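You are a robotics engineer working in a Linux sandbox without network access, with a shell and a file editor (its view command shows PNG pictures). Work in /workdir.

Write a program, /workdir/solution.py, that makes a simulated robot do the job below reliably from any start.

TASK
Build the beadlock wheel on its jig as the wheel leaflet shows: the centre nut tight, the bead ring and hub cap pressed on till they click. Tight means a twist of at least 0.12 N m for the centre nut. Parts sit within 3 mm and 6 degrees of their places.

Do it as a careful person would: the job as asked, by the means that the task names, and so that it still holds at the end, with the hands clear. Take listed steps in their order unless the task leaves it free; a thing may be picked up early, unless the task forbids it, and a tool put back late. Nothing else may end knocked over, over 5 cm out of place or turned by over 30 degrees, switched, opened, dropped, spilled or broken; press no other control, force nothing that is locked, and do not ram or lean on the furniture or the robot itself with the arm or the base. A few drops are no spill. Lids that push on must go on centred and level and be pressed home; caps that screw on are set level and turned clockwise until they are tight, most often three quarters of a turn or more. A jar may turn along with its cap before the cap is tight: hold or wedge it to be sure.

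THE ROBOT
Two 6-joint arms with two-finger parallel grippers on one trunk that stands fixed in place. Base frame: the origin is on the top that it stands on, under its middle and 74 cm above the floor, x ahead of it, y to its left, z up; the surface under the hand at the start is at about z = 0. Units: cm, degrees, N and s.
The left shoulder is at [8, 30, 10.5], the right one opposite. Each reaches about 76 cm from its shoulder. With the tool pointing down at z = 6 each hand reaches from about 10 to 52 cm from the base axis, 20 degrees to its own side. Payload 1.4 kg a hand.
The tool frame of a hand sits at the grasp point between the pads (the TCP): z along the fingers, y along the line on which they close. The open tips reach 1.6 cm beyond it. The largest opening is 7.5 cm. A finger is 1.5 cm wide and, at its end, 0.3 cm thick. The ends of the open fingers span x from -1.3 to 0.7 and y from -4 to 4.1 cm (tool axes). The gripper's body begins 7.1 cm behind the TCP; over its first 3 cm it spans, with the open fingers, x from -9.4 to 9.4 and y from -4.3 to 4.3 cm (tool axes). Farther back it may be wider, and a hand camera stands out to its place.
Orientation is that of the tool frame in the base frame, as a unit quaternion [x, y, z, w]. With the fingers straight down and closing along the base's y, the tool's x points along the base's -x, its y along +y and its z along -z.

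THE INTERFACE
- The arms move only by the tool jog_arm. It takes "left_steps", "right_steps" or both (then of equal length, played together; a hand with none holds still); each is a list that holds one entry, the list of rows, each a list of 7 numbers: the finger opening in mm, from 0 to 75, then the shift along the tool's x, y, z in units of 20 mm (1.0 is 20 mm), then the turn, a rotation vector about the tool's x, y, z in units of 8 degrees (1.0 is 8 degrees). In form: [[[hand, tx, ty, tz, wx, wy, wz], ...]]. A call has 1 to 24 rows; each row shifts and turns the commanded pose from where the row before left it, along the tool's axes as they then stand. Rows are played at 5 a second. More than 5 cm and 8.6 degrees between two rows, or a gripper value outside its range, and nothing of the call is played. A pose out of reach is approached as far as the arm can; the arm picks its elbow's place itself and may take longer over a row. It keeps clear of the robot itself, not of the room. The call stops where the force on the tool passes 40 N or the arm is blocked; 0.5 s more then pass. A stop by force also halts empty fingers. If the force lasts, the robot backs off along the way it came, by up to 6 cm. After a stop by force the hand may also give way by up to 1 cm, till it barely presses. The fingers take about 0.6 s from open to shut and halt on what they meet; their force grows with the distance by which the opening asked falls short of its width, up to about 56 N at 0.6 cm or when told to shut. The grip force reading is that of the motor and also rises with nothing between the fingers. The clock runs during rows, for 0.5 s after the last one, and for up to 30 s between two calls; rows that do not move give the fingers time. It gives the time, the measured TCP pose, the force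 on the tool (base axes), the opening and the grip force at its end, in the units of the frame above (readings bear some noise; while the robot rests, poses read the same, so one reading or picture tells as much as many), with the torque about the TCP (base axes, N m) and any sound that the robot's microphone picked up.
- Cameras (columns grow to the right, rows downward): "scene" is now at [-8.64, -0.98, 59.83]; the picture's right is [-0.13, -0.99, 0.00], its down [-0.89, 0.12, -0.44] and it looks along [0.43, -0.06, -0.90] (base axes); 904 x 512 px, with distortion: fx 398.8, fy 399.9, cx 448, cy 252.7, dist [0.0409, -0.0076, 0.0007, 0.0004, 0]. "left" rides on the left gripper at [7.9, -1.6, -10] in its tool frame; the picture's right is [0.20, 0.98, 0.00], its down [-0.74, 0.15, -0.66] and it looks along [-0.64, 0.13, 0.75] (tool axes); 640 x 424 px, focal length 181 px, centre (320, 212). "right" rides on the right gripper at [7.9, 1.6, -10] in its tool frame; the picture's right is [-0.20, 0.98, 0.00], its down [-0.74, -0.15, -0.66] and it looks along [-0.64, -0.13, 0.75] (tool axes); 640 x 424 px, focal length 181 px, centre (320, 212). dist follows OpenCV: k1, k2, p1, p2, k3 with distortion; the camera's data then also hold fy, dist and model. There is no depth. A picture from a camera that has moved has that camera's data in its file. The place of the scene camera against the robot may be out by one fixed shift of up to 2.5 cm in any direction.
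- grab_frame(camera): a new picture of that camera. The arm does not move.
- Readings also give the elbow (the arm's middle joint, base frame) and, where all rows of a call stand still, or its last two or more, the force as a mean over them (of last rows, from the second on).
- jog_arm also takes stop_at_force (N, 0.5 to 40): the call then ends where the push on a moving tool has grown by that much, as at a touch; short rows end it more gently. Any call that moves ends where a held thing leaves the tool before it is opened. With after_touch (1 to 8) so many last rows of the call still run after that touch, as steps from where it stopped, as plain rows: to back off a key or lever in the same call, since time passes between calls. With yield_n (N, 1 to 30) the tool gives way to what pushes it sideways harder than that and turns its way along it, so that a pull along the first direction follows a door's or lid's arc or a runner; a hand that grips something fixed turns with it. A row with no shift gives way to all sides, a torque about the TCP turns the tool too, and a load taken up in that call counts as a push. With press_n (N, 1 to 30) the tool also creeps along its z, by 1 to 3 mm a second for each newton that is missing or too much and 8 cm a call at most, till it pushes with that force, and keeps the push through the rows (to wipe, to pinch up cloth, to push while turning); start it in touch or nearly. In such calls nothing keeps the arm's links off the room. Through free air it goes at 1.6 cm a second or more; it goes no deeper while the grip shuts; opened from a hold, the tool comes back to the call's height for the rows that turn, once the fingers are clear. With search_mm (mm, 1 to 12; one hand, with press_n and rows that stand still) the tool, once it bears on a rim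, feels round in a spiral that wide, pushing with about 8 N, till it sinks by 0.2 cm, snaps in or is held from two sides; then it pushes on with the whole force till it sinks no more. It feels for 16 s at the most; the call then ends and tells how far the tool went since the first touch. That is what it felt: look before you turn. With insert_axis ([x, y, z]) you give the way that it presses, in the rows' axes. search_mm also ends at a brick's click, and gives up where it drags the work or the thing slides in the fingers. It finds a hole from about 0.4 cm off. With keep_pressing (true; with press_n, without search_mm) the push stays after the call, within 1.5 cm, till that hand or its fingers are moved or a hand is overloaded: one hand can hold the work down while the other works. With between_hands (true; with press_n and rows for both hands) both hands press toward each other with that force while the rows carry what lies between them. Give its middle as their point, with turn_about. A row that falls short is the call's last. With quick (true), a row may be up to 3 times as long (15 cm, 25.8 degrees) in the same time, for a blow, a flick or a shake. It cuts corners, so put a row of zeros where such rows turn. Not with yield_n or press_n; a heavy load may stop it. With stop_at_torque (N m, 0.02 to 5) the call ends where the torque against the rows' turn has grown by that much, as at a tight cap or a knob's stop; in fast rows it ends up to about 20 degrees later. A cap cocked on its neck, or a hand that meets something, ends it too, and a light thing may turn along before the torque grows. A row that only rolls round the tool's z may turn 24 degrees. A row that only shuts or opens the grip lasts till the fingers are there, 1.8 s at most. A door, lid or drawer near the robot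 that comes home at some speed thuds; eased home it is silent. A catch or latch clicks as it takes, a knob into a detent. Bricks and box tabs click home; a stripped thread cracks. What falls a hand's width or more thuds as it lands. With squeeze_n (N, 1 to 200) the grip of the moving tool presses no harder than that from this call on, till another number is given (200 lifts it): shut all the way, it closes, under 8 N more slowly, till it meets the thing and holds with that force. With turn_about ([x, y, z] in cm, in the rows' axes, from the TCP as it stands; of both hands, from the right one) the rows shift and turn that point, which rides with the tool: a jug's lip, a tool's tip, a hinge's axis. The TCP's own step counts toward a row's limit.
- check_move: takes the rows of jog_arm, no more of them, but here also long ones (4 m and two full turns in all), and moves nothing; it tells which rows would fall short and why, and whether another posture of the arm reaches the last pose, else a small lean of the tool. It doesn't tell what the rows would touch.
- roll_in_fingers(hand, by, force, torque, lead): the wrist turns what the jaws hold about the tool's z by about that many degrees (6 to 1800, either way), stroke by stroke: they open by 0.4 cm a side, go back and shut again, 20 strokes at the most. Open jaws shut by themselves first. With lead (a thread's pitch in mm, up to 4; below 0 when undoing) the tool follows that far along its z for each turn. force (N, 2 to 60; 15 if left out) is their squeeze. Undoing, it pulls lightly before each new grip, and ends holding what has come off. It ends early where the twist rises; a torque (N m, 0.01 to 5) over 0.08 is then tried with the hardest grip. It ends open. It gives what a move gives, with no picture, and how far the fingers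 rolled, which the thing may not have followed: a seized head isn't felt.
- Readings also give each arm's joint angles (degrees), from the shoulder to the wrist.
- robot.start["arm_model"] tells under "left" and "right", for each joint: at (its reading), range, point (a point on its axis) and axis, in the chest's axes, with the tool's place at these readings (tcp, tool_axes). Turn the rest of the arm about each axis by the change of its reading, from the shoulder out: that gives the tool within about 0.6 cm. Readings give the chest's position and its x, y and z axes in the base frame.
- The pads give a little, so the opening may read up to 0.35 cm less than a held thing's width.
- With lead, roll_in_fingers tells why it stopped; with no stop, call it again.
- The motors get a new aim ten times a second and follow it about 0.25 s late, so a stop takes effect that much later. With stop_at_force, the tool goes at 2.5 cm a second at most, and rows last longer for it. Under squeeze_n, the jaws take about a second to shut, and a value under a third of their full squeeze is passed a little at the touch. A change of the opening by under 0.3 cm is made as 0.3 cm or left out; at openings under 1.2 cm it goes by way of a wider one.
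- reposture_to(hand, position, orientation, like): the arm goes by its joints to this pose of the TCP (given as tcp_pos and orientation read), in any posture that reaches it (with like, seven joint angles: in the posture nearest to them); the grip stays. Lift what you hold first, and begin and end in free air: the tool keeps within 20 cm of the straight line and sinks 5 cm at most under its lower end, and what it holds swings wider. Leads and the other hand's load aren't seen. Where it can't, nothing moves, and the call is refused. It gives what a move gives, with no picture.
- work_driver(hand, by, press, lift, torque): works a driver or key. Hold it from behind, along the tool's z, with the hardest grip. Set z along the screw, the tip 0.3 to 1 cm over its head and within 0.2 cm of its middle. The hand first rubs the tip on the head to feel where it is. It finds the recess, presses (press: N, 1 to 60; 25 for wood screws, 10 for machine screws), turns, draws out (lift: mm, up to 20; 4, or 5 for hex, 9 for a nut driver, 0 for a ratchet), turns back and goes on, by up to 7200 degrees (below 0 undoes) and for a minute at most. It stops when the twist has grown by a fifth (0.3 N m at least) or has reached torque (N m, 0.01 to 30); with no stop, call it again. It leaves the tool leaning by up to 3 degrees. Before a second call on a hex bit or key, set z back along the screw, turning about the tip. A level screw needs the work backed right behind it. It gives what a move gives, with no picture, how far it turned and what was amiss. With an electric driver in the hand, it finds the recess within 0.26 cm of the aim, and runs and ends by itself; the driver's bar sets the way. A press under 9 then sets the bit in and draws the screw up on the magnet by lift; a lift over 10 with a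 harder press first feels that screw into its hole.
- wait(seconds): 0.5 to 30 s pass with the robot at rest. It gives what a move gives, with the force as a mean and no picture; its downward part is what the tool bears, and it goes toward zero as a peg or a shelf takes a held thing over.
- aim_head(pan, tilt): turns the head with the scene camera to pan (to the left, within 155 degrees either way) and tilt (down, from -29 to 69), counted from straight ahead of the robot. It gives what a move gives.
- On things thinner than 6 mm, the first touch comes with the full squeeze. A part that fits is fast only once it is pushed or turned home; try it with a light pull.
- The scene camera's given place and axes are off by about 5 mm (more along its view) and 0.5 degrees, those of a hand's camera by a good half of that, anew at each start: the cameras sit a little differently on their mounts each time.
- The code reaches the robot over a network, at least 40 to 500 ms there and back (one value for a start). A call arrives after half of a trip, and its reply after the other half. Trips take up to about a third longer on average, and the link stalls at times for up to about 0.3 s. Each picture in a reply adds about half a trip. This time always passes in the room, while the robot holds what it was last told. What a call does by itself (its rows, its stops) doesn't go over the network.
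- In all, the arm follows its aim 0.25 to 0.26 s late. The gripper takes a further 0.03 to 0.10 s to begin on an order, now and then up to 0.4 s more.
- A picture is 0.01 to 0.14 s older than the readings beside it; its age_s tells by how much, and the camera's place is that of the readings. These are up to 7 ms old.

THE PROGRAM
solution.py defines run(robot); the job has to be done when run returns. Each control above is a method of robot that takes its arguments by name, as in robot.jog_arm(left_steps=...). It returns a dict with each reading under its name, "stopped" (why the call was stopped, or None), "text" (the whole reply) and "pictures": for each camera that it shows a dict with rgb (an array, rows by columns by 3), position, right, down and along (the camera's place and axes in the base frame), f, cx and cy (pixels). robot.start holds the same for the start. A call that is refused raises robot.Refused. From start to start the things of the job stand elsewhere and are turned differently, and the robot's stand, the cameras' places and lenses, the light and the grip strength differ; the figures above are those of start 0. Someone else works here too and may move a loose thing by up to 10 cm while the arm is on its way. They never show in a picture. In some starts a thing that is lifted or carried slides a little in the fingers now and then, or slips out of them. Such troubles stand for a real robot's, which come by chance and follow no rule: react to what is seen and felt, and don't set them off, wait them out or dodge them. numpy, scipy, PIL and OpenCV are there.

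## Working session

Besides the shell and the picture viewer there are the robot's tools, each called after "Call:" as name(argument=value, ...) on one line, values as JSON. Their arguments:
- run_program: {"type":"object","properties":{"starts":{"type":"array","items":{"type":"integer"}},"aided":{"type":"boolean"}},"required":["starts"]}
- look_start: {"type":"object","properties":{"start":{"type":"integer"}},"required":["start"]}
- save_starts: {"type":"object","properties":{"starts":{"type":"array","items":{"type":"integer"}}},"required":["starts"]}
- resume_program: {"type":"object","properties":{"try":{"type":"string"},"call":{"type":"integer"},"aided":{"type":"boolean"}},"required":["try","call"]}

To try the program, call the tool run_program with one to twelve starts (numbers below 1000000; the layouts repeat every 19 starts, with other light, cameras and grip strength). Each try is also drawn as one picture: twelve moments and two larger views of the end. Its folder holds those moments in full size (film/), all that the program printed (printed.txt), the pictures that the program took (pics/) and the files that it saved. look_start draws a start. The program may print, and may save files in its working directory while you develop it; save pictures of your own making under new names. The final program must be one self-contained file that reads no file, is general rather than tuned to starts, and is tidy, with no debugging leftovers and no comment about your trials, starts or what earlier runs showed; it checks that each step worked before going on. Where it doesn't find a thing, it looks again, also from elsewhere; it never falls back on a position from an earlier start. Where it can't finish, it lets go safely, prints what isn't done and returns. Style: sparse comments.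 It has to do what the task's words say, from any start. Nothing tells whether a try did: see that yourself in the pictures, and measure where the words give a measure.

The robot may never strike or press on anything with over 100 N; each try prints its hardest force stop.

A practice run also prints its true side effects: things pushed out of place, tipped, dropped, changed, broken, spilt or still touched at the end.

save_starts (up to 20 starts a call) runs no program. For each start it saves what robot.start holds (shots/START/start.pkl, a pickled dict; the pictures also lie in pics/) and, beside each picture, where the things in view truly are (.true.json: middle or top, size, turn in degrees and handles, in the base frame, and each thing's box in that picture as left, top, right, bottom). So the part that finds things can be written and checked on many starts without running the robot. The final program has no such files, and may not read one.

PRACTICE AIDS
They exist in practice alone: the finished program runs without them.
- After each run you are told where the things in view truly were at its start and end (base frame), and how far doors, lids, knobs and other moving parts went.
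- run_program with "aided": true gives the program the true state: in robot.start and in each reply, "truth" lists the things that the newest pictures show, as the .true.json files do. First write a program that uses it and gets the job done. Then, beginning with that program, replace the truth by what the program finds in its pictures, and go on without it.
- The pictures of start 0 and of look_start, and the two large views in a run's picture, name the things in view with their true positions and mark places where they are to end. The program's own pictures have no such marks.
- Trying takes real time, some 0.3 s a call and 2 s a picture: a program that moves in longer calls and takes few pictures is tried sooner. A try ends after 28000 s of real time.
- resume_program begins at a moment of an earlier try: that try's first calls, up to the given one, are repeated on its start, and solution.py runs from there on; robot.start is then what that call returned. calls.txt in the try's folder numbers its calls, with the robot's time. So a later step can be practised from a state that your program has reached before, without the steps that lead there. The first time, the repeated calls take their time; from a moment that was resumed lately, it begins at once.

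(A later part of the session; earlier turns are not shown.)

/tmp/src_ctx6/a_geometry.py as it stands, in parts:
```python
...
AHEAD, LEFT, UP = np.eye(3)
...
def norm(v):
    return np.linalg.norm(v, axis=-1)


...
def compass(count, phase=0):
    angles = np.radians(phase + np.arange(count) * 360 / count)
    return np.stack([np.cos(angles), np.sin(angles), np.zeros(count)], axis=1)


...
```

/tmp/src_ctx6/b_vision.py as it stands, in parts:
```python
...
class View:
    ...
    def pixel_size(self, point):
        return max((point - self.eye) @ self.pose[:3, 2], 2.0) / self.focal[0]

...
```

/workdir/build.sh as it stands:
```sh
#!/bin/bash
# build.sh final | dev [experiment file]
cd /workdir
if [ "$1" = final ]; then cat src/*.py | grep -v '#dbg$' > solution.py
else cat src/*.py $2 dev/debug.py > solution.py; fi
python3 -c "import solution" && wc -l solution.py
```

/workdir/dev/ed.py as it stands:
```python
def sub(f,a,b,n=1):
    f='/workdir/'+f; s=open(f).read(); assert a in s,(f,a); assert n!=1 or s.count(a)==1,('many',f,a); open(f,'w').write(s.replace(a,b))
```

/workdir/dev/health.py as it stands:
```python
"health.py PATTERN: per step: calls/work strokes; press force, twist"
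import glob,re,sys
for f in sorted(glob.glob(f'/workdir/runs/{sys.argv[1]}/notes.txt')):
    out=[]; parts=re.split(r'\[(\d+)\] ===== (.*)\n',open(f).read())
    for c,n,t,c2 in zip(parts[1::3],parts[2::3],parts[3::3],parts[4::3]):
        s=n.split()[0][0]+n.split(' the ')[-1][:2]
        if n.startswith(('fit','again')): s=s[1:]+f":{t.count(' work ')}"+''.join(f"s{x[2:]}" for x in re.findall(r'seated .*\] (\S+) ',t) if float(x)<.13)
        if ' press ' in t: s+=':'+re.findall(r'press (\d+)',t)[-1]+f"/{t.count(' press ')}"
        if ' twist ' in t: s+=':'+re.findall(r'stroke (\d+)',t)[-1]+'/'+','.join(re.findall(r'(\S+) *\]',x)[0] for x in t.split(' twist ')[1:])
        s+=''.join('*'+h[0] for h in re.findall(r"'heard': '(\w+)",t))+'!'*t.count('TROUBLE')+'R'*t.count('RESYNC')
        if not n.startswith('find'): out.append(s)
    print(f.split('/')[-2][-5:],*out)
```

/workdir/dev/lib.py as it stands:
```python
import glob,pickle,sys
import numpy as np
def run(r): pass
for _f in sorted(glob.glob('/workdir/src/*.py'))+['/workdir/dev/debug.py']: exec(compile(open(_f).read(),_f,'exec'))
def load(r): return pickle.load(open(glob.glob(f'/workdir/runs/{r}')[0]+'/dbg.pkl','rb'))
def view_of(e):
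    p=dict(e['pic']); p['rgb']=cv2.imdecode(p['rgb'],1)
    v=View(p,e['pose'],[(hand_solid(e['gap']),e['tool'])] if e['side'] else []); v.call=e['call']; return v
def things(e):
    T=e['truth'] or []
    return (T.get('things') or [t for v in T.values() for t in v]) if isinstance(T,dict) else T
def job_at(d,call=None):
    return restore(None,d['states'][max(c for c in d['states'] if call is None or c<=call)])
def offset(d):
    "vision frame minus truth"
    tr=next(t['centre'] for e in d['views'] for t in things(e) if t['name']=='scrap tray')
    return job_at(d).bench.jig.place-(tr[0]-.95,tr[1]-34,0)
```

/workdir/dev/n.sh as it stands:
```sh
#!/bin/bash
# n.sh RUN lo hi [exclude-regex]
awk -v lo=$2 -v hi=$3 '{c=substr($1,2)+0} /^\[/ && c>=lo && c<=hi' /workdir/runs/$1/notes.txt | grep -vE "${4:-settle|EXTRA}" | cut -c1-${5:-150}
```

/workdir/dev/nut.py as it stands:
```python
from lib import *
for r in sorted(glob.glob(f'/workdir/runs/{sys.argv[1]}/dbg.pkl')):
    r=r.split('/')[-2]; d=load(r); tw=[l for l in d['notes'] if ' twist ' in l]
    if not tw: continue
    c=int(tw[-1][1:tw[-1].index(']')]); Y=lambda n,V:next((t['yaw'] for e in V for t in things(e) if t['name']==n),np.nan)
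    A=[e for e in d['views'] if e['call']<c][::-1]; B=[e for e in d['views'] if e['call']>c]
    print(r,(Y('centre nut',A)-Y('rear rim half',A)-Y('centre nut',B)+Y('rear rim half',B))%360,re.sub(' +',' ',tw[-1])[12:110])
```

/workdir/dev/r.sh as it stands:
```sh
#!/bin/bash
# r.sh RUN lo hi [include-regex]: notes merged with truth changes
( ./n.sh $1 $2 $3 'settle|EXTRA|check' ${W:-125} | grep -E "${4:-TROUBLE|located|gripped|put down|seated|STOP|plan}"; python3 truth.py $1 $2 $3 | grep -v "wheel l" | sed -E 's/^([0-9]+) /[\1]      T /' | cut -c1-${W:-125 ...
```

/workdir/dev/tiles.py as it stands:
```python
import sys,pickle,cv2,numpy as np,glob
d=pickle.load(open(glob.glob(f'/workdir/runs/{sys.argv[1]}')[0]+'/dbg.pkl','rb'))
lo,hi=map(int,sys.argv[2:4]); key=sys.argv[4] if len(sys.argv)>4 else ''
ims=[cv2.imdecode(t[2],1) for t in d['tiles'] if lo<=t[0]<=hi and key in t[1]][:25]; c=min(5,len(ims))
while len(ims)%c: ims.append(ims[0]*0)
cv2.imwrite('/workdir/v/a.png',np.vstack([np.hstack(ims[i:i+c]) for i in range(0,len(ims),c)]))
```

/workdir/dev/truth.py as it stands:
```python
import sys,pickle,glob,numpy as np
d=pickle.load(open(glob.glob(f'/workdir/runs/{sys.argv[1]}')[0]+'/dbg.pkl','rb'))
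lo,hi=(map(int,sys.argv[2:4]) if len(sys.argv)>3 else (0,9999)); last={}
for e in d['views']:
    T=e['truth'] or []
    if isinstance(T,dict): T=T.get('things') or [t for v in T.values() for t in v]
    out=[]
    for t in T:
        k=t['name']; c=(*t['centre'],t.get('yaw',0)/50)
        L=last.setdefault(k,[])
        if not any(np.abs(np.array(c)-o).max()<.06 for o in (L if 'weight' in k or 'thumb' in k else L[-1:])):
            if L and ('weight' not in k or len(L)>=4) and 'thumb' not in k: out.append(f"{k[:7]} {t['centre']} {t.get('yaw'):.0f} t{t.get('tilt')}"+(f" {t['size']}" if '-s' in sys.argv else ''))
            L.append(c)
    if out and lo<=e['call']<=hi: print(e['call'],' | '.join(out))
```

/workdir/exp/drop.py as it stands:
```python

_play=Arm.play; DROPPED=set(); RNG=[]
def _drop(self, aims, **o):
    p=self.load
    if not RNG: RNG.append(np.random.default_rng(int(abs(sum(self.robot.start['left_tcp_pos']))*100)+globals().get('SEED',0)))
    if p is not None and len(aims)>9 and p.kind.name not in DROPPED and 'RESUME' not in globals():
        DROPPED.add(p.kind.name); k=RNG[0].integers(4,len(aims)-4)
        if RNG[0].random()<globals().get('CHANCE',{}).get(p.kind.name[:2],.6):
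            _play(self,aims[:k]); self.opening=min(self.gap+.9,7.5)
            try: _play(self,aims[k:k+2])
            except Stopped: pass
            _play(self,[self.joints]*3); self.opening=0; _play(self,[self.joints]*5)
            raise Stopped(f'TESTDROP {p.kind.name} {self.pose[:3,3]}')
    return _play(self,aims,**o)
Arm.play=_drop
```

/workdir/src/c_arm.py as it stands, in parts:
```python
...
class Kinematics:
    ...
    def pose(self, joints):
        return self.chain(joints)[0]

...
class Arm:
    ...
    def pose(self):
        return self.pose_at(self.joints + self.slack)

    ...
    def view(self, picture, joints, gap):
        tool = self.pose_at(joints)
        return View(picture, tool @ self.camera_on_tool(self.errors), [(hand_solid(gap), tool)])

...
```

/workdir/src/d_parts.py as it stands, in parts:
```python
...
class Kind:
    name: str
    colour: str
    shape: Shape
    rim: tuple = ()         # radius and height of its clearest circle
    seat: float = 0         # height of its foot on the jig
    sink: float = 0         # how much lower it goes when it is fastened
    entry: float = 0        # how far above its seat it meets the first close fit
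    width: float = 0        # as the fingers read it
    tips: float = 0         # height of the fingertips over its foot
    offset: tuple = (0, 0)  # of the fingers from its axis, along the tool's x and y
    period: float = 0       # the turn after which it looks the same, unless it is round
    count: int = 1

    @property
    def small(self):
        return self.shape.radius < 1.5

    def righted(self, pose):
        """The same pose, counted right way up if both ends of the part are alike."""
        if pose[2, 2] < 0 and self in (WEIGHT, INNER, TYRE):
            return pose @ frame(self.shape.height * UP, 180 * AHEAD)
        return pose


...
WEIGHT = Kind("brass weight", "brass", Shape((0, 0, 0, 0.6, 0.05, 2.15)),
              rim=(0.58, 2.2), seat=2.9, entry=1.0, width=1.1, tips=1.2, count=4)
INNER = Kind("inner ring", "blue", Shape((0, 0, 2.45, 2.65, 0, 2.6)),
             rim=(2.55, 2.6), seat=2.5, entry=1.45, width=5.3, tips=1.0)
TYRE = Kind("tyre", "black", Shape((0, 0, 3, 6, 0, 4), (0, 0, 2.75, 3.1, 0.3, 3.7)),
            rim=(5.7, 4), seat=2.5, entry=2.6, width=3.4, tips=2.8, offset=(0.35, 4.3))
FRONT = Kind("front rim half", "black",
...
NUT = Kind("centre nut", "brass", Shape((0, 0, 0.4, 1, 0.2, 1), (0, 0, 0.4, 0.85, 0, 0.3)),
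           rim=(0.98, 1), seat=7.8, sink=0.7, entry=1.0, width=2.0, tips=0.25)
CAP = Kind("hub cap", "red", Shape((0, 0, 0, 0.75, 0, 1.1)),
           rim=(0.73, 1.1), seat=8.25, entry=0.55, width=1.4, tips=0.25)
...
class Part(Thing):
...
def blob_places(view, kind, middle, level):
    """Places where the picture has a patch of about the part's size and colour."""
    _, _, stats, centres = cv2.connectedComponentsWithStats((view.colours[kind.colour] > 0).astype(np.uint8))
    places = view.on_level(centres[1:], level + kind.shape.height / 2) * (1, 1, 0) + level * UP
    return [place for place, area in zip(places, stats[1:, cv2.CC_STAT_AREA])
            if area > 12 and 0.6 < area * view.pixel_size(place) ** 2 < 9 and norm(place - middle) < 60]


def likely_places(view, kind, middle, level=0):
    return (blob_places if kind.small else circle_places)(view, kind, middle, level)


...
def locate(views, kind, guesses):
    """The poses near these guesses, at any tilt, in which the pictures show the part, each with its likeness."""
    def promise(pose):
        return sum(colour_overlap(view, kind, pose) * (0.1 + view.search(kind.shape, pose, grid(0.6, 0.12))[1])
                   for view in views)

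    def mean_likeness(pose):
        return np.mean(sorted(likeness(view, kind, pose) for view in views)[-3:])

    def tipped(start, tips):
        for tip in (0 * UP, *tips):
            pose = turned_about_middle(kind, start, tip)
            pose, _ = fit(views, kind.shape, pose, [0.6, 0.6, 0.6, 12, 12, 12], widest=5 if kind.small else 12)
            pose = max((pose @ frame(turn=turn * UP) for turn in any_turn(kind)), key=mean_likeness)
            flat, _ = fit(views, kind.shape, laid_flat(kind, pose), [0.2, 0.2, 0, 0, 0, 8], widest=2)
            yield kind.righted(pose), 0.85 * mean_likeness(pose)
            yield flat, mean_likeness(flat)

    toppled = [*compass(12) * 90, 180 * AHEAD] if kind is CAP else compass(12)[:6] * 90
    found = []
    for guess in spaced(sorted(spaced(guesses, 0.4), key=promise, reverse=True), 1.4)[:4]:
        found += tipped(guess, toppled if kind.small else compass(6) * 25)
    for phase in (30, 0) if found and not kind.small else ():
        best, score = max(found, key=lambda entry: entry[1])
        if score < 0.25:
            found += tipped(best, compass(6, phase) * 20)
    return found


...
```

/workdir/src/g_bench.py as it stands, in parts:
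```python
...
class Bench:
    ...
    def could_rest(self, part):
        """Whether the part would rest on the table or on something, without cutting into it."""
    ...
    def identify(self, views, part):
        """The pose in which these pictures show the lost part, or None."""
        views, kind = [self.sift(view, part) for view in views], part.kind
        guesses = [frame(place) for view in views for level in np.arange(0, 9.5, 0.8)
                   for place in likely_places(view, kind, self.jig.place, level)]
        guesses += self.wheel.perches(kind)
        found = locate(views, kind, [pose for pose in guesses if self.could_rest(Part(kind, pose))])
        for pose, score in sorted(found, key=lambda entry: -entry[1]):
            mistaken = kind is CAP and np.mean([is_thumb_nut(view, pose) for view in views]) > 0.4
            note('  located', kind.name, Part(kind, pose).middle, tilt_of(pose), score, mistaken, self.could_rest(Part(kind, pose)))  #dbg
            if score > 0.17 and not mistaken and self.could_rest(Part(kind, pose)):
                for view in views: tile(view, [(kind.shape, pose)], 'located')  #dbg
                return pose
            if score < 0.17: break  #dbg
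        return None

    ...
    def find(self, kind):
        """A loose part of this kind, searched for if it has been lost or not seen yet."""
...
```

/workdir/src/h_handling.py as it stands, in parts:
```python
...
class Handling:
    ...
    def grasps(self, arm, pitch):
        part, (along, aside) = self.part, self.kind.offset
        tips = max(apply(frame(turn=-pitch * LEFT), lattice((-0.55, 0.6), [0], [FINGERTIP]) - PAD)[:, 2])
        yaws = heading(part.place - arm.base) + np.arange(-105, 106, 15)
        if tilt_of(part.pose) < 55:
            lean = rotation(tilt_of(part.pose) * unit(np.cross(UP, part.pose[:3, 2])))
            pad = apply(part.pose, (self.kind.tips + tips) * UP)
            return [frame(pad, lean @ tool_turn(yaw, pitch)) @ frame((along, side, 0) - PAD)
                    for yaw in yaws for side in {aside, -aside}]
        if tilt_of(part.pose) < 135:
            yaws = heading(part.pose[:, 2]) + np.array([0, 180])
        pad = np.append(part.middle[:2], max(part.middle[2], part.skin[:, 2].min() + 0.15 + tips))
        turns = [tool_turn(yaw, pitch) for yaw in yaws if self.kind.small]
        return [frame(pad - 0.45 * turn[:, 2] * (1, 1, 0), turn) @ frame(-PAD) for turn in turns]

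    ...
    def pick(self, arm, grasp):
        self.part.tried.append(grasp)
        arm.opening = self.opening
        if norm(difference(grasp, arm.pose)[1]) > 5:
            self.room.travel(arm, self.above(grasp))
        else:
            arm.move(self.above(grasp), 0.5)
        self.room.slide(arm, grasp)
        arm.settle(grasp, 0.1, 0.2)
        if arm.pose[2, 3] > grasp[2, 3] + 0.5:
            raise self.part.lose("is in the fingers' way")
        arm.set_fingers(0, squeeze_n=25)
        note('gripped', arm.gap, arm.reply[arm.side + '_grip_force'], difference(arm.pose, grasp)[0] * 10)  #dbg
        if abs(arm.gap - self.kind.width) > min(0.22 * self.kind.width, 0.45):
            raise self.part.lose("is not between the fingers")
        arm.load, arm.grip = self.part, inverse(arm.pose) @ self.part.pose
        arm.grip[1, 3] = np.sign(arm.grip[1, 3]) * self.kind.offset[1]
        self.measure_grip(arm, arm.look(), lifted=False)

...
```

```bash
cd /workdir && ./build.sh dev && cp -r src /tmp/src_ctx7a
```

```text
1974 solution.py
```

Call:
run_program(starts=[23,24,26,27,31,33,34,36], aided=true)

```text
start 23: the program ran to its end; ended at 1108 s after 498 calls; force stops 0; side effects: none; picture: runs/037_start23/film.png
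truly, at the start (base frame, cm): rear rim half middle [16.8, -18.3, 3.3], turned -143.0 degrees; brass weight middle [36.7, -10.8, 1.1], turned 14.0 degrees; brass weight middle [41.0, -13.5, 1.1], turned -80.0 degrees; brass weight middle [29.3, 7.8, 1.1], turned -10.0 degrees; brass weight middle [22.4, 8.5, 1.1], turned -174.0 degrees; inner ring middle [4.7, 10.9, 1.3], turned -80.0 degrees; crawler tyre middle [39.0, 4.3, 2.0], turned -173.0 degrees; front rim half middle [22.3, -31.4, 1.0], turned 86.0 degrees; bead ring middle [33.7, 20.1, 0.5], turned 139.0 degrees; centre nut middle [29.6, -17.8, 0.5], turned 65.0 degrees; hub cap middle [32.4, -13.6, 0.6], turned 43.0 degrees; thumb nut middle [37.2, 31.9, 0.6], turned -90.0 degrees; thumb nut middle [37.2, 36.9, 0.6], turned -90.0 degrees; scrap tray middle [25.2, 32.9, 1.1], turned -90.0 degrees; gearbox cover middle [36.7, 47.4, 1.7], turned -90.0 degrees; gearbox leaflet middle [58.1, 48.4, 13.3], turned -90.0 degrees
truly, at the end (base frame, cm): rear rim half middle [24.2, -1.1, 5.5], turned -90.0 degrees; brass weight middle [23.1, -2.1, 4.0], turned -15.0 degrees; inner ring middle [24.1, -1.1, 3.8], turned -124.0 degrees; crawler tyre middle [24.1, -1.2, 4.5], turned 159.0 degrees; front rim half middle [24.1, -1.1, 6.1], turned 65.0 degrees; bead ring middle [24.1, -1.1, 7.0], turned 112.0 degrees; centre nut middle [24.2, -1.1, 7.6], turned 82.0 degrees; hub cap middle [24.2, -1.1, 8.8], turned 62.0 degrees; scrap tray middle [25.2, 32.9, 1.1], turned -90.0 degrees; thumb nut middle [37.2, 31.9, 0.6], turned -90.0 degrees; thumb nut middle [37.2, 36.9, 0.6], turned -90.0 degrees; gearbox cover middle [36.7, 47.4, 1.7], turned -90.0 degrees; gearbox leaflet middle [58.1, 48.4, 13.3], turned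 -90.0 degrees; output gear middle [32.2, 65.4, 0.9], turned -90.0 degrees; wheel leaflet middle [57.3, -5.9, 13.3], turned -90.0 degrees
The wheel is built.
calls 498 pics 80 cpu 54

start 24: the program ran to its end; ended at 897 s after 467 calls; force stops 0; side effects: none; picture: runs/037_start24/film.png
truly, at the start (base frame, cm): rear rim half middle [10.7, -1.3, 3.3], turned -31.0 degrees; brass weight middle [24.0, -17.7, 1.1], turned 97.0 degrees; brass weight middle [17.3, -4.7, 1.1], turned -91.0 degrees; brass weight middle [13.7, 8.1, 1.1], turned -61.0 degrees; brass weight middle [35.1, -21.3, 1.1], turned 2.0 degrees; inner ring middle [2.4, 10.2, 1.3], turned 131.0 degrees; crawler tyre middle [37.3, 21.2, 2.0], turned -104.0 degrees; front rim half middle [40.4, 7.7, 1.0], turned 140.0 degrees; bead ring middle [16.1, -12.6, 0.5], turned 40.0 degrees; centre nut middle [35.1, -7.7, 0.5], turned 102.0 degrees; hub cap middle [38.1, 1.0, 0.6], turned 91.0 degrees; thumb nut middle [37.2, 36.9, 0.6], turned -90.0 degrees; thumb nut middle [37.2, 41.9, 0.6], turned -90.0 degrees; scrap tray middle [25.2, 37.9, 1.1], turned -90.0 degrees; gearbox cover middle [36.7, 52.4, 1.7], turned -90.0 degrees; gearbox leaflet middle [58.1, 53.4, 13.3], turned -90.0 degrees
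truly, at the end (base frame, cm): rear rim half middle [24.2, 3.9, 5.5], turned 0.0 degrees; brass weight middle [25.3, 4.9, 4.0], turned 150.0 degrees; brass weight middle [23.1, 2.8, 4.0], turned 45.0 degrees; inner ring middle [24.2, 3.9, 3.8], turned 146.0 degrees; crawler tyre middle [24.2, 3.9, 4.5], turned -133.0 degrees; front rim half middle [24.1, 3.8, 6.1], turned 158.0 degrees; bead ring middle [24.1, 3.8, 7.0], turned 85.0 degrees; centre nut middle [24.2, 3.9, 7.6], turned 40.0 degrees; hub cap middle [24.2, 3.9, 8.8], turned -1.0 degrees; scrap tray middle [25.2, 37.9, 1.1], turned -90.0 degrees; thumb nut middle [37.2, 36.9, 0.6], turned -90.0 degrees; thumb nut middle [37.2, 41.9, 0.6], turned -90.0 degrees; gearbox cover middle [36.7, 52.4, 1.7], turned -90.0 degrees; gearbox leaflet middle [58.1, 53.4, 13.3], turned -90.0 degrees
The wheel is built.
calls 467 pics 74 cpu 55

start 26: the program ran to its end; ended at 1157 s after 530 calls; force stops 0; side effects: none; picture: runs/037_start26/film.png
truly, at the start (base frame, cm): rear rim half middle [15.0, 2.8, 3.3], turned 175.0 degrees; brass weight middle [14.9, 13.7, 1.1], turned 70.0 degrees; brass weight middle [31.9, -14.2, 1.1], turned 148.0 degrees; brass weight middle [41.2, -23.2, 1.1], turned 163.0 degrees; brass weight middle [29.9, -7.2, 1.1], turned -114.0 degrees; inner ring middle [37.8, 8.5, 1.3], turned -155.0 degrees; crawler tyre middle [40.0, 21.3, 2.0], turned 10.0 degrees; front rim half middle [48.1, 6.2, 1.0], turned -150.0 degrees; bead ring middle [44.9, -7.5, 0.5], turned 125.0 degrees; centre nut middle [19.2, -12.3, 0.5], turned 93.0 degrees; hub cap middle [25.8, -22.3, 0.6], turned 49.0 degrees; thumb nut middle [42.2, 36.9, 0.6], turned -90.0 degrees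; thumb nut middle [42.2, 41.9, 0.6], turned -90.0 degrees; scrap tray middle [30.2, 37.9, 1.1], turned -90.0 degrees; gearbox cover middle [41.7, 52.4, 1.7], turned -90.0 degrees; gearbox leaflet middle [63.1, 53.4, 13.3], turned -90.0 degrees
truly, at the end (base frame, cm): brass weight middle [28.2, 2.8, 4.0], turned 160.0 degrees; brass weight middle [30.3, 4.9, 4.0], turned -111.0 degrees; inner ring middle [29.3, 3.9, 3.8], turned -155.0 degrees; crawler tyre middle [29.3, 3.9, 4.5], turned 83.0 degrees; front rim half middle [29.3, 3.8, 6.1], turned -176.0 degrees; bead ring middle [29.3, 3.8, 6.9], turned 137.0 degrees; centre nut middle [29.2, 3.9, 7.6], turned 59.0 degrees; hub cap middle [29.3, 3.8, 8.9], turned 123.0 degrees; scrap tray middle [30.2, 37.9, 1.1], turned -90.0 degrees; thumb nut middle [42.2, 36.9, 0.6], turned -90.0 degrees; gearbox cover middle [41.7, 52.4, 1.7], turned -90.0 degrees
Trouble: stopped in row 8 (left hand): the held thing left the tool; the commanded pose is now the measured one.
Trouble: stopped in row 8 (left hand): the held thing left the tool; the commanded pose is now the measured one.
Trouble: stopped in row 7 (left hand): the held thing left the tool; the commanded pose is now the measured one.
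The wheel is built.
calls 530 pics 91 cpu 171

start 27: the program ran to its end; ended at 862 s after 439 calls; force stops 0; side effects: none; picture: runs/037_start27/film.png
truly, at the start (base frame, cm): rear rim half middle [25.9, 24.2, 3.3], turned -49.0 degrees; brass weight middle [50.3, 2.9, 1.1], turned 28.0 degrees; brass weight middle [12.2, -0.4, 1.1], turned 123.0 degrees; brass weight middle [33.8, -5.5, 1.1], turned 169.0 degrees; brass weight middle [48.6, -17.3, 1.1], turned -1.0 degrees; inner ring middle [15.4, 9.5, 1.3], turned 115.0 degrees; crawler tyre middle [38.4, 23.8, 2.0], turned 180.0 degrees; front rim half middle [30.2, 12.1, 1.0], turned 12.0 degrees; bead ring middle [32.4, -24.0, 0.5], turned 144.0 degrees; centre nut middle [19.4, -3.3, 0.5], turned -57.0 degrees; hub cap middle [18.5, 0.7, 0.6], turned 24.0 degrees; thumb nut middle [42.2, 36.9, 0.6], turned -90.0 degrees; thumb nut middle [42.2, 41.9, 0.6], turned -90.0 degrees; scrap tray middle [30.2, 37.9, 1.1], turned -90.0 degrees; gearbox cover middle [41.7, 52.4, 1.7], turned -90.0 degrees; gearbox leaflet middle [63.1, 53.4, 13.3], turned -90.0 degrees
truly, at the end (base frame, cm): brass weight middle [28.2, 2.8, 4.0], turned 173.0 degrees; brass weight middle [30.3, 5.0, 4.0], turned 27.0 degrees; inner ring middle [29.3, 3.9, 3.8], turned 112.0 degrees; crawler tyre middle [29.2, 3.8, 4.5], turned 176.0 degrees; front rim half middle [29.3, 3.9, 6.1], turned -4.0 degrees; bead ring middle [29.3, 3.9, 6.9], turned -173.0 degrees; centre nut middle [29.2, 3.9, 7.6], turned 0.0 degrees; hub cap middle [29.2, 3.9, 8.8], turned 36.0 degrees; scrap tray middle [30.2, 37.9, 1.1], turned -90.0 degrees; thumb nut middle [42.2, 36.9, 0.6], turned -90.0 degrees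; gearbox cover middle [41.7, 52.4, 1.7], turned -90.0 degrees
The wheel is built.
calls 439 pics 74 cpu 53

start 31: the program ran to its end; ended at 841 s after 433 calls; force stops 0; side effects: none; picture: runs/037_start31/film.png
truly, at the start (base frame, cm): rear rim half middle [17.2, -18.3, 3.3], turned 27.0 degrees; brass weight middle [18.9, -25.8, 1.1], turned -71.0 degrees; brass weight middle [27.4, -26.7, 1.1], turned 169.0 degrees; brass weight middle [42.0, -3.9, 1.1], turned -126.0 degrees; brass weight middle [47.8, -17.7, 1.1], turned -126.0 degrees; inner ring middle [18.9, 13.0, 1.3], turned 108.0 degrees; crawler tyre middle [39.4, 12.8, 2.0], turned 46.0 degrees; front rim half middle [16.1, 0.2, 1.0], turned 161.0 degrees; bead ring middle [29.9, -20.6, 0.5], turned -155.0 degrees; centre nut middle [26.6, 8.1, 0.5], turned 136.0 degrees; hub cap middle [33.8, -34.0, 0.6], turned -155.0 degrees; thumb nut middle [42.2, 31.9, 0.6], turned -90.0 degrees; thumb nut middle [42.2, 26.9, 0.6], turned -90.0 degrees; scrap tray middle [30.2, 27.9, 1.1], turned -90.0 degrees; gearbox cover middle [41.7, 42.4, 1.7], turned -90.0 degrees; gearbox leaflet middle [63.1, 43.4, 13.3], turned -90.0 degrees
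truly, at the end (base frame, cm): rear rim half middle [29.2, -6.1, 5.5], turned 90.0 degrees; brass weight middle [30.2, -7.1, 4.0], turned -55.0 degrees; brass weight middle [30.2, -5.0, 4.0], turned -154.0 degrees; brass weight middle [28.1, -7.1, 4.0], turned -131.0 degrees; brass weight middle [28.1, -5.0, 4.0], turned -6.0 degrees; inner ring middle [29.1, -6.0, 3.8], turned 63.0 degrees; crawler tyre middle [29.2, -6.0, 4.5], turned 15.0 degrees; front rim half middle [29.1, -6.0, 6.1], turned 128.0 degrees; bead ring middle [29.1, -6.0, 6.9], turned -127.0 degrees; centre nut middle [29.2, -6.1, 7.6], turned 140.0 degrees; hub cap middle [29.2, -6.1, 8.8], turned -140.0 degrees; scrap tray middle [30.2, 27.9, 1.1], turned -90.0 degrees; thumb nut middle [42.2, 31.9, 0.6], turned -90.0 degrees; thumb nut middle [42.2, 26.9, 0.6], turned -90.0 degrees; gearbox cover middle [41.7, 42.4, 1.7], turned -90.0 degrees; output gear middle [37.2, 60.4, 0.9], turned -90.0 degrees
The wheel is built.
calls 433 pics 74 cpu 53

start 33: the program ran to its end; ended at 1039 s after 452 calls; force stops 0; side effects: none; picture: runs/037_start33/film.png
truly, at the start (base frame, cm): rear rim half middle [11.3, 2.1, 3.3], turned -174.0 degrees; brass weight middle [34.8, -17.6, 1.1], turned -71.0 degrees; brass weight middle [31.2, -14.5, 1.1], turned -101.0 degrees; brass weight middle [41.4, -22.9, 1.1], turned -59.0 degrees; brass weight middle [38.9, -15.1, 1.1], turned -173.0 degrees; inner ring middle [24.1, -8.8, 1.3], turned 134.0 degrees; crawler tyre middle [40.3, 19.4, 2.0], turned -80.0 degrees; front rim half middle [37.6, 6.8, 1.0], turned 69.0 degrees; bead ring middle [39.8, -6.3, 0.5], turned 57.0 degrees; centre nut middle [32.6, -6.4, 0.5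], turned -13.0 degrees; hub cap middle [34.9, -22.5, 0.6], turned 61.0 degrees; thumb nut middle [42.2, 36.9, 0.6], turned -90.0 degrees; thumb nut middle [42.2, 41.9, 0.6], turned -90.0 degrees; scrap tray middle [30.2, 37.9, 1.1], turned -90.0 degrees; gearbox cover middle [41.7, 52.4, 1.7], turned -90.0 degrees; gearbox leaflet middle [63.1, 53.4, 13.3], turned -90.0 degrees
truly, at the end (base frame, cm): rear rim half middle [29.2, 3.9, 5.5], turned -180.0 degrees; brass weight middle [30.2, 5.0, 4.0], turned -86.0 degrees; brass weight middle [28.1, 2.9, 4.0], turned -151.0 degrees; inner ring middle [29.1, 3.9, 3.8], turned 136.0 degrees; crawler tyre middle [29.1, 3.8, 4.5], turned -65.0 degrees; front rim half middle [29.1, 3.9, 6.1], turned 85.0 degrees; bead ring middle [29.1, 3.9, 7.0], turned 73.0 degrees; centre nut middle [29.2, 3.9, 7.6], turned 66.0 degrees; hub cap middle [29.2, 3.9, 8.8], turned 106.0 degrees; scrap tray middle [30.2, 37.9, 1.1], turned -90.0 degrees; thumb nut middle [42.2, 36.9, 0.6], turned -90.0 degrees; thumb nut middle [42.2, 41.9, 0.6], turned -90.0 degrees; gearbox cover middle [41.7, 52.4, 1.7], turned -90.0 degrees
The wheel is built.
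calls 452 pics 73 cpu 51

start 34: the program ran to its end; ended at 1066 s after 505 calls; force stops 0; side effects: none; picture: runs/037_start34/film.png
truly, at the start (base frame, cm): rear rim half middle [20.2, -3.9, 3.3], turned -29.0 degrees; brass weight middle [18.7, 2.9, 1.1], turned 109.0 degrees; brass weight middle [39.6, -18.5, 1.1], turned 157.0 degrees; brass weight middle [21.5, 7.5, 1.1], turned -178.0 degrees; brass weight middle [29.6, -18.4, 1.1], turned -3.0 degrees; inner ring middle [38.8, -5.4, 1.3], turned 171.0 degrees; crawler tyre middle [39.9, 22.1, 2.0], turned 91.0 degrees; front rim half middle [42.4, 10.6, 1.0], turned 85.0 degrees; bead ring middle [47.2, -9.4, 0.5], turned -3.0 degrees; centre nut middle [32.8, -4.8, 0.5], turned 152.0 degrees; hub cap middle [40.0, 0.1, 0.6], turned 90.0 degrees; thumb nut middle [42.2, 36.9, 0.6], turned -90.0 degrees; scrap tray middle [30.2, 37.9, 1.1], turned -90.0 degrees; thumb nut middle [42.2, 41.9, 0.6], turned -90.0 degrees; gearbox cover middle [41.7, 52.4, 1.7], turned -90.0 degrees; gearbox leaflet middle [63.1, 53.4, 13.3], turned -90.0 degrees
truly, at the end (base frame, cm): rear rim half middle [29.2, 3.9, 5.5], turned 0.0 degrees; brass weight middle [30.3, 5.0, 4.0], turned -178.0 degrees; inner ring middle [29.3, 3.9, 3.8], turned -119.0 degrees; crawler tyre middle [29.3, 3.9, 4.5], turned 78.0 degrees; front rim half middle [29.2, 3.9, 6.1], turned 91.0 degrees; bead ring middle [29.2, 3.9, 7.0], turned 28.0 degrees; centre nut middle [29.2, 3.9, 7.6], turned -25.0 degrees; hub cap middle [29.2, 3.9, 8.8], turned 105.0 degrees; scrap tray middle [30.2, 37.9, 1.1], turned -90.0 degrees; thumb nut middle [42.2, 36.9, 0.6], turned -90.0 degrees; gearbox cover middle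 [41.7, 52.4, 1.7], turned -90.0 degrees
Trouble: the inner ring slid in the fingers.
Trouble: stopped in row 9 (right hand): the held thing left the tool; the commanded pose is now the measured one.
Trouble: the tyre slid in the fingers.
The wheel is built.
calls 505 pics 86 cpu 85

start 36: the program ran to its end; ended at 1111 s after 493 calls; force stops 0; side effects: none; picture: runs/037_start36/film.png
truly, at the start (base frame, cm): rear rim half middle [46.7, -3.4, 3.3], turned -170.0 degrees; brass weight middle [29.8, -16.8, 1.1], turned -34.0 degrees; brass weight middle [22.9, -19.9, 1.1], turned -78.0 degrees; brass weight middle [25.9, 12.8, 1.1], turned 136.0 degrees; brass weight middle [19.1, 5.6, 1.1], turned 121.0 degrees; inner ring middle [30.7, 19.3, 1.3], turned 139.0 degrees; crawler tyre middle [43.6, 17.2, 2.0], turned -101.0 degrees; front rim half middle [27.5, -8.8, 1.0], turned -121.0 degrees; bead ring middle [11.3, 8.3, 0.5], turned -96.0 degrees; centre nut middle [41.7, 6.8, 0.5], turned 156.0 degrees; hub cap middle [16.5, -1.7, 0.6], turned -137.0 degrees; thumb nut middle [42.2, 36.9, 0.6], turned -90.0 degrees; thumb nut middle [42.2, 41.9, 0.6], turned -90.0 degrees; scrap tray middle [30.2, 37.9, 1.1], turned -90.0 degrees; gearbox cover middle [41.7, 52.4, 1.7], turned -90.0 degrees; gearbox leaflet middle [63.1, 53.4, 13.3], turned -90.0 degrees
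truly, at the end (base frame, cm): rear rim half middle [29.2, 3.9, 5.5], turned -90.0 degrees; brass weight middle [30.3, 5.0, 4.0], turned -7.0 degrees; inner ring middle [29.2, 3.9, 3.8], turned 125.0 degrees; crawler tyre middle [29.3, 3.9, 4.5], turned -98.0 degrees; front rim half middle [29.2, 3.9, 6.1], turned -153.0 degrees; bead ring middle [29.2, 3.9, 7.0], turned -79.0 degrees; centre nut middle [29.2, 4.0, 7.6], turned 148.0 degrees; hub cap middle [29.2, 4.0, 8.8], turned -105.0 degrees; scrap tray middle [30.2, 37.9, 1.1], turned -90.0 degrees; thumb nut middle [42.2, 36.9, 0.6], turned -90.0 degrees; thumb nut middle [42.2, 41.9, 0.6], turned -90.0 degrees; gearbox cover middle [41.7, 52.4, 1.7], turned -90.0 degrees
Trouble: stopped in row 7 (right hand): the held thing left the tool; the commanded pose is now the measured one.
The wheel is built.
calls 493 pics 83 cpu 65
```

```bash
cd /workdir/dev && python3 health.py '037_*'; for r in 036_start20 037_start26 037_start34 037_start36; do echo $r; ./n.sh $r 0 999 'EXTRA' 200 | grep -E "STOP|located|put down|False" | sed -E 's/stopped in (row [0-9]+).*measured one/\1/; s/ +/ /g' | cut -c1-85; done; grep -n "press\|heard" ../runs/037_start26/notes.txt | tail -6 | cut -c1-130
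```

```text
art23 re:1 br:2 br:2 br:10 br:2 in:2 ty:4 fr:4R be:1 pbe:22/5*s ce:2 tce:2182/0.3 hu:2 phu:10/2*s
art24 re:1 br:2 br:2 br:2 br:2 in:2 ty:3 fr:4 be:1 pbe:22/5*s ce:2 tce:2195/0.21 hu:3 phu:10/2*s
art26 re:1 br:2 br:2 br:2 br:2 in:2 ty:0! ag:0! ag:0! ag:3 fr:4 be:1 pbe:14/3*s ce:2R tce:2166/0.24 hu:1R phu:6/1*s
art27 re:1 br:2 br:2 br:2 br:2 in:2 ty:3 fr:4 be:1 pbe:22/5*s ce:2 tce:2200/0.27 hu:2 phu:10/2*s
art31 re:1 br:2 br:2 br:2 br:2 in:2 ty:3 fr:4 be:1 pbe:18/4*s ce:2 tce:2200/0.22 hu:2 phu:10/2*s
art33 re:1 br:2 br:2 br:3 br:2 in:2 ty:3 fr:4 be:1 pbe:22/5*s ce:2 tce:2181/0.28 hu:1s12 phu:10/2*s
art34 re:1 br:2 br:2 br:2 br:2 in:0!! ag:2 ty:0! ag:3 fr:4 be:2 pbe:18/4*s ce:2R tce:2186/0.28 hu:2 phu:6/1*s
art36 re:1 br:2 br:0! ag:0 br:0 br:2 br:2 br:2 in:2 ty:3 fr:5 be:1 pbe:22/5*s ce:2 tce:2185/0.28 hu:2 phu:10/2*s
036_start20
[98] STOP row 6 [ 30.11 -24.04 7.03] [0.3 0.5 0.2] [ 0.01 -0.02 -0.04] 0.00
[115] located brass weight [ 28.56 -20.66 1.07] 0.00 0.47 False True
[189] STOP row 10 [ 33.98 -33.94 14.34] [-0.8 0.4 -0.4] [ 0.01 0. -0.06] 2.01
[204] located tyre [ 36.68 -25.52 2. ] 0.00 0.44 False True
[383] STOP row 18 [ 29.71 -36.46 9. ] [1. 0.4 0.5] [-0.08 -0.02 0.01] 1.96
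037_start26
[198] STOP row 8 [38.11 17.37 8.68] [-1.2 1.6 -1.2] [-0.01 0.01 0.03] 0.00
[213] located tyre [40.2 17.57 2. ] 0.00 0.46 False True
[221] STOP row 8 [38.71 15.19 11.95] [-1.8 1.7 -0.6] [0.01 0. 0.01] 0.00
[236] located tyre [37.97 14.88 2. ] 0.00 0.45 False True
[244] STOP row 7 [33.84 13.21 14.64] [ 0.4 0.1 -0.1] [-0.03 -0.01 -0.04] 0.62
[259] located tyre [35.7 15.01 2. ] 0.00 0.46 False True
[455] STOP row 18 [30.67 3.78 9.28] [ 0.3 0.1 -0.6] [ 0. 0. -0.03] 1.96
037_start34
[177] STOP row 9 [31.33 -2.97 10.61] [-1.6 -1.1 -0.4] [ 0. -0.01 0.03] 3.38
[192] located inner ring [ 40.34 -10.68 1.3 ] 0.00 0.54 False True
[231] put down [29.54 23.46 0. ] 0.42 0.00 [-2.31 0.58 5.17] [0.2 0.5 5.4]
[442] STOP row 21 [29.77 3.46 9.2 ] [-0.7 0.4 -1.2] [ 0.01 0.04 -0.02] 1.95
037_start36
[98] STOP row 7 [ 30.07 -10.15 7.01] [-0.6 -0.3 -1.5] [ 0.07 -0.01 0.03] 0.00
[114] located brass weight [ 29.94 -12.81 0.6 ] 90.00 0.40 False True
[114] plan brass weight right False 33.38 pitch 0.00 [ 27. 9. 120. 49. 91. 94.]
[117] plan brass weight right False 32.88 pitch 0.00 [ 27. 9. 120. 49. 91. 94.]
[127] put down [ 36.98 -13.32 0.6 ] 89.83 0.00 [ 0.74 0.23 -0.36] [0.8 0.4 2.5]
[132] plan brass weight right False 31.08 pitch 32.00 [ 28. 1. 132. 13. 90. -2.]
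[134] plan brass weight right False 30.61 pitch 32.00 [ 28. 1. 132. 13. 90. -2.]
[142] put down [ 36. -13.73 0. ] 12.79 45.00 [0.37 1.26 6.78] [0.6 1.6 6. ]
[429] STOP row 22 [27.95 4.2 9.1 ] [-0.4 0.2 0.9] [ 0.04 0.01 -0.03] 1.96
216:[338]   press 10 [ 0.1 -0.7  1.1] [ 0.5 -0.1 11. ]
217:[339] EXTRA jog_arm {'heard': 'snap'}
218:[339]   press 14 [ 0.7 -1.3 -1.4] [-0.5 -0.4 13.8]
295:[510] ===== press the hub cap home
300:[519] EXTRA jog_arm {'heard': 'snap'}
302:[521]   press 6 [-0.2 -0.3  1.2] [ 0.7 -0.8  7.8]
```

```bash
cd /workdir/dev && cat ../resume.sh ../exp/one.py; for f in ../runs/03[5-7]_*/notes.txt; do awk '/plan tyre/{t=1} /plan front/{t=0} t&&/gripped/{printf " | %s %s z%s", $3,$4,$NF} t&&/TROUBLE/{printf " %s", ($0~/left the/?"OUT":$5)}' $f; done; echo; python3 truth.py 035_start21 185 200 | grep -o "crawler[^|]*"; python3 truth.py 037_start34 215 232 | grep -o "crawler[^|]*"; grep "===== fit the tyre" ../runs/037_start26/notes.txt; python3 tiles.py 037_start26 190 275 'grip'
```

```text
#!/bin/bash
# resume.sh TRY CALL [exp]: dev build that resumes from a checkpoint
cd /workdir; python3 - "$@" <<'P'
import sys,pickle
d=pickle.load(open(f'runs/{sys.argv[1]}/dbg.pkl','rb')); c=int(sys.argv[2])
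open('/tmp/res.py','w').write((open(sys.argv[3]).read() if len(sys.argv)>3 else '')+f"\nRESUME={d['states'][c]!r}\nRESUME_AT={c}\n")
P
./build.sh dev /tmp/res.py

_sl=Job.steps_left
def _one(self):
    s=_sl(self); n=DBG.setdefault('n0',len(s))
    return s if len(s)>n-globals().get('STEPS',1) else []
Job.steps_left=_one
 | 3.46 21.30 z0.25] | 3.46 25.10 z1.23] slid | 3.46 25.30 z-0.42] | 3.45 23.40 z-0.17] | 3.44 23.70 z2.39] OUT | 3.46 21.50 z0.01] | 3.42 21.30 z0.79] OUT | 3.42 21.60 z0.05] | 3.45 25.20 z1.13] | 3.46 22.10 z-1.18] | 3.43 22.00 z1.84] | 3.43 22.60 z1.45] is | 3.39 25.90 z-0.09] | 3.39 21.60 z] | 3.41 22.10 z1.81] | 3.38 22.20 z1.05] OUT | 3.45 24.90 z0.26] OUT | 3.45 23.60 z-0.24] OUT | 3.45 21.80 z0.06] | 3.48 20.60 z0.58] | 3.43 25.80 z-0.54] | 3.45 25.30 z1.94] | 3.41 23.00 z] slid | 3.44 22.60 z0.14] | 3.37 24.20 z1.34]
crawler [36.0, 22.9, 2.0] 82 t0
crawler [29.1, 4.0, 7.4] 84 t4
crawler [28.9, 4.0, 7.4] 76 t6
[188] ===== fit the tyre
```

View /workdir/v/a.png

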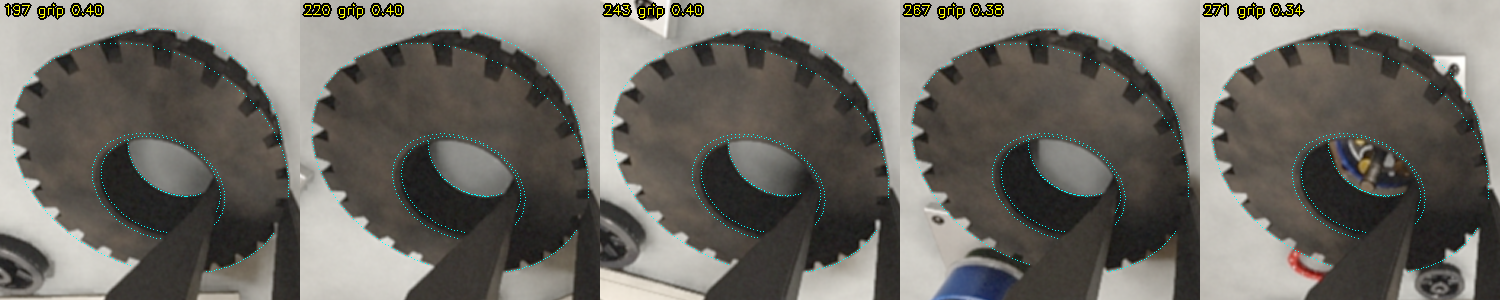

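```bash
cd /workdir/dev && cat > t.py <<'E'
from ed import sub
D='src/d_parts.py'; H='src/h_handling.py'; G='src/g_bench.py'
sub(D,"    count: int = 1\n","    squeeze: float = 25\n    count: int = 1\n")
sub(D,"tips=2.8, offset=(0.35, 4.3))","tips=2.8, offset=(0.35, 4.3), squeeze=42)")
sub(H,"squeeze_n=25)","squeeze_n=self.kind.squeeze)")
sub(H,"for yaw in yaws if self.kind.small]","for yaw in yaws if self.kind.small or self.kind is INNER]")
sub(D,'''    return [place for place, area in zip(places, stats[1:, cv2.CC_STAT_AREA])
            if area > 12 and 0.6 < area * view.pixel_size(place) ** 2 < 9 and norm(place - middle) < 60]
''','''    least, most = (0.6, 9) if kind.small else (6, 32)
    return [place for place, area in zip(places, stats[1:, cv2.CC_STAT_AREA])
            if area > 12 and least < area * view.pixel_size(place) ** 2 < most and norm(place - middle) < 60]
''')
sub(D,'''    return (blob_places if kind.small else circle_places)(view, kind, middle, level)
''','''    finders = [blob_places] if kind.small else [circle_places] + [blob_places] * (kind is INNER)
    return [place for find in finders for place in find(view, kind, middle, level)]
''')
sub(D,'''    toppled = [*compass(12) * 90, 180 * AHEAD] if kind is CAP else compass(12)[:6] * 90
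''','''    leaning, lying = compass(6) * 25, compass(12)[:6] * 90
    tips = {WEIGHT: lying, NUT: lying, CAP: [*lying, *-lying, 180 * AHEAD], INNER: [*leaning, *lying]}.get(kind, leaning)
''')
sub(D,"tipped(guess, toppled if kind.small else compass(6) * 25)","tipped(guess, tips)")
sub(D,'''    def tipped(start, tips):
        for tip in (0 * UP, *tips):''','''    def tipped(start, turns):
        for tip in (0 * UP, *turns):''')
sub(G,'''        found = locate(views, kind, [pose for pose in guesses if self.could_rest(Part(kind, pose))])
''','''        guesses = [pose for pose in guesses if self.could_rest(Part(kind, pose)) or (kind is INNER and pose[2, 3] < 2)]
        found = locate(views, kind, guesses)
''')
E
python3 t.py; grep "=====" ../runs/034_start12/notes.txt | tail -12 | head -5; cd ..; echo "STEPS=1" > /tmp/o.py; cat exp/one.py >> /tmp/o.py; grep -n "TESTDROP tyre" -A3 runs/034_start12/notes.txt | cut -c1-80
```

```text
[171] ===== fit the brass weight
[198] ===== fit the inner ring
[222] ===== fit the tyre
[241] ===== again
[264] ===== again
151:[234] TROUBLE TESTDROP tyre [32.58 -1.52 14.99]
152-[241] ===== again
153-[250]   track centre nut [-0.26 -0.1   0.  ] [0. 0. 0.] 0.14 0.14 38
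154-[250]   located tyre [32.84 -1.15  5.76] 22.05 0.08 False True
```

```bash
cd /workdir && ./resume.sh 034_start12 241 exp/one.py
```

```text
1988 solution.py
```

Call:
resume_program(try="034_start12", call=241, aided=true)

```text
start 12: the program ran to its end; ended at 656 s after 53 calls; force stops 0; side effects: none; picture: runs/038_start12/film.png
truly, at the start (base frame, cm): rear rim half middle [17.2, -18.3, 3.3], turned 27.0 degrees; brass weight middle [18.9, -25.8, 1.1], turned -71.0 degrees; brass weight middle [27.4, -26.7, 1.1], turned 169.0 degrees; brass weight middle [42.0, -3.9, 1.1], turned -126.0 degrees; brass weight middle [47.8, -17.7, 1.1], turned -126.0 degrees; inner ring middle [18.9, 13.0, 1.3], turned 108.0 degrees; crawler tyre middle [39.4, 12.8, 2.0], turned 46.0 degrees; front rim half middle [16.1, 0.2, 1.0], turned 161.0 degrees; bead ring middle [29.9, -20.6, 0.5], turned -155.0 degrees; centre nut middle [26.6, 8.1, 0.5], turned 136.0 degrees; hub cap middle [33.8, -34.0, 0.6], turned -155.0 degrees; thumb nut middle [42.2, 31.9, 0.6], turned -90.0 degrees; thumb nut middle [42.2, 26.9, 0.6], turned -90.0 degrees; scrap tray middle [30.2, 27.9, 1.1], turned -90.0 degrees; gearbox cover middle [41.7, 42.4, 1.7], turned -90.0 degrees; gearbox leaflet middle [63.1, 43.4, 13.3], turned -90.0 degrees
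truly, at the end (base frame, cm): rear rim half middle [29.2, -6.1, 5.5], turned 90.0 degrees; brass weight middle [28.1, -5.1, 4.0], turned -55.0 degrees; brass weight middle [28.1, -7.2, 4.0], turned 167.0 degrees; brass weight middle [30.2, -5.1, 4.0], turned -142.0 degrees; brass weight middle [30.2, -7.2, 4.0], turned 143.0 degrees; inner ring middle [29.1, -6.2, 3.8], turned 63.0 degrees; crawler tyre middle [29.1, -6.2, 4.5], turned 32.0 degrees; front rim half middle [16.1, 0.2, 1.0], turned 161.0 degrees; bead ring middle [29.9, -20.6, 0.5], turned -155.0 degrees; centre nut middle [26.6, 8.1, 0.5], turned 136.0 degrees; hub cap middle [33.8, -34.0, 0.6], turned -155.0 degrees; scrap tray middle [30.2, 27.9, 1.1], turned -90.0 degrees; thumb nut middle [42.2, 31.9, 0.6], turned -90.0 degrees; thumb nut middle [42.2, 26.9, 0.6], turned -90.0 degrees; gearbox cover middle [41.7, 42.4, 1.7], turned -90.0 degrees; output gear middle [37.2, 60.4, 0.9], turned -90.0 degrees
The wheel is built.
calls 294 pics 11 cpu 51
```

```bash
cd /workdir/dev && W=110 ./r.sh 038_start12 0 999 | grep -v " T " | cut -c1-110; cd ..; cp -r src /tmp/src_ctx7b; (echo "SEED=7; CHANCE=dict(re=0,br=1,ty=1,fr=.5,be=0,ce=0,hu=0); CHANCE['in']=1"; cat exp/drop.py) > exp/drop2.py; ./build.sh dev exp/drop2.py
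```

```text
[250] located tyre [32.88 -1.33 5.4 ] 46.59 0.31 False True
[250] plan tyre left False 12.64 pitch 46.59 [25. 42. 81. 66. 41. -1.]
[253] plan tyre left False 12.14 pitch 46.59 [25. 42. 80. 66. 41. -1.]
[260] gripped 3.40 41.30 [-0.4 -1.79 2.35]
[263] put down [40. 9.96 0. ] 3.88 0.00 [-0.35 0.76 -0.96] [ 0.3 -0.2 1.6]
[268] plan tyre left True 1.11 pitch 8.00 [ 25. 33. 80. 62. 85. -23.]
[270] plan tyre left True 0.61 pitch 8.00 [ 25. 33. 79. 62. 85. -23.]
[274] gripped 3.31 38.60 [ 0.02 -0.46 1.44]
[291] seated tyre [-0.9 -0.5 0.2] [-0.3 1.3 -0. ] 0.25 0.25
1995 solution.py
```

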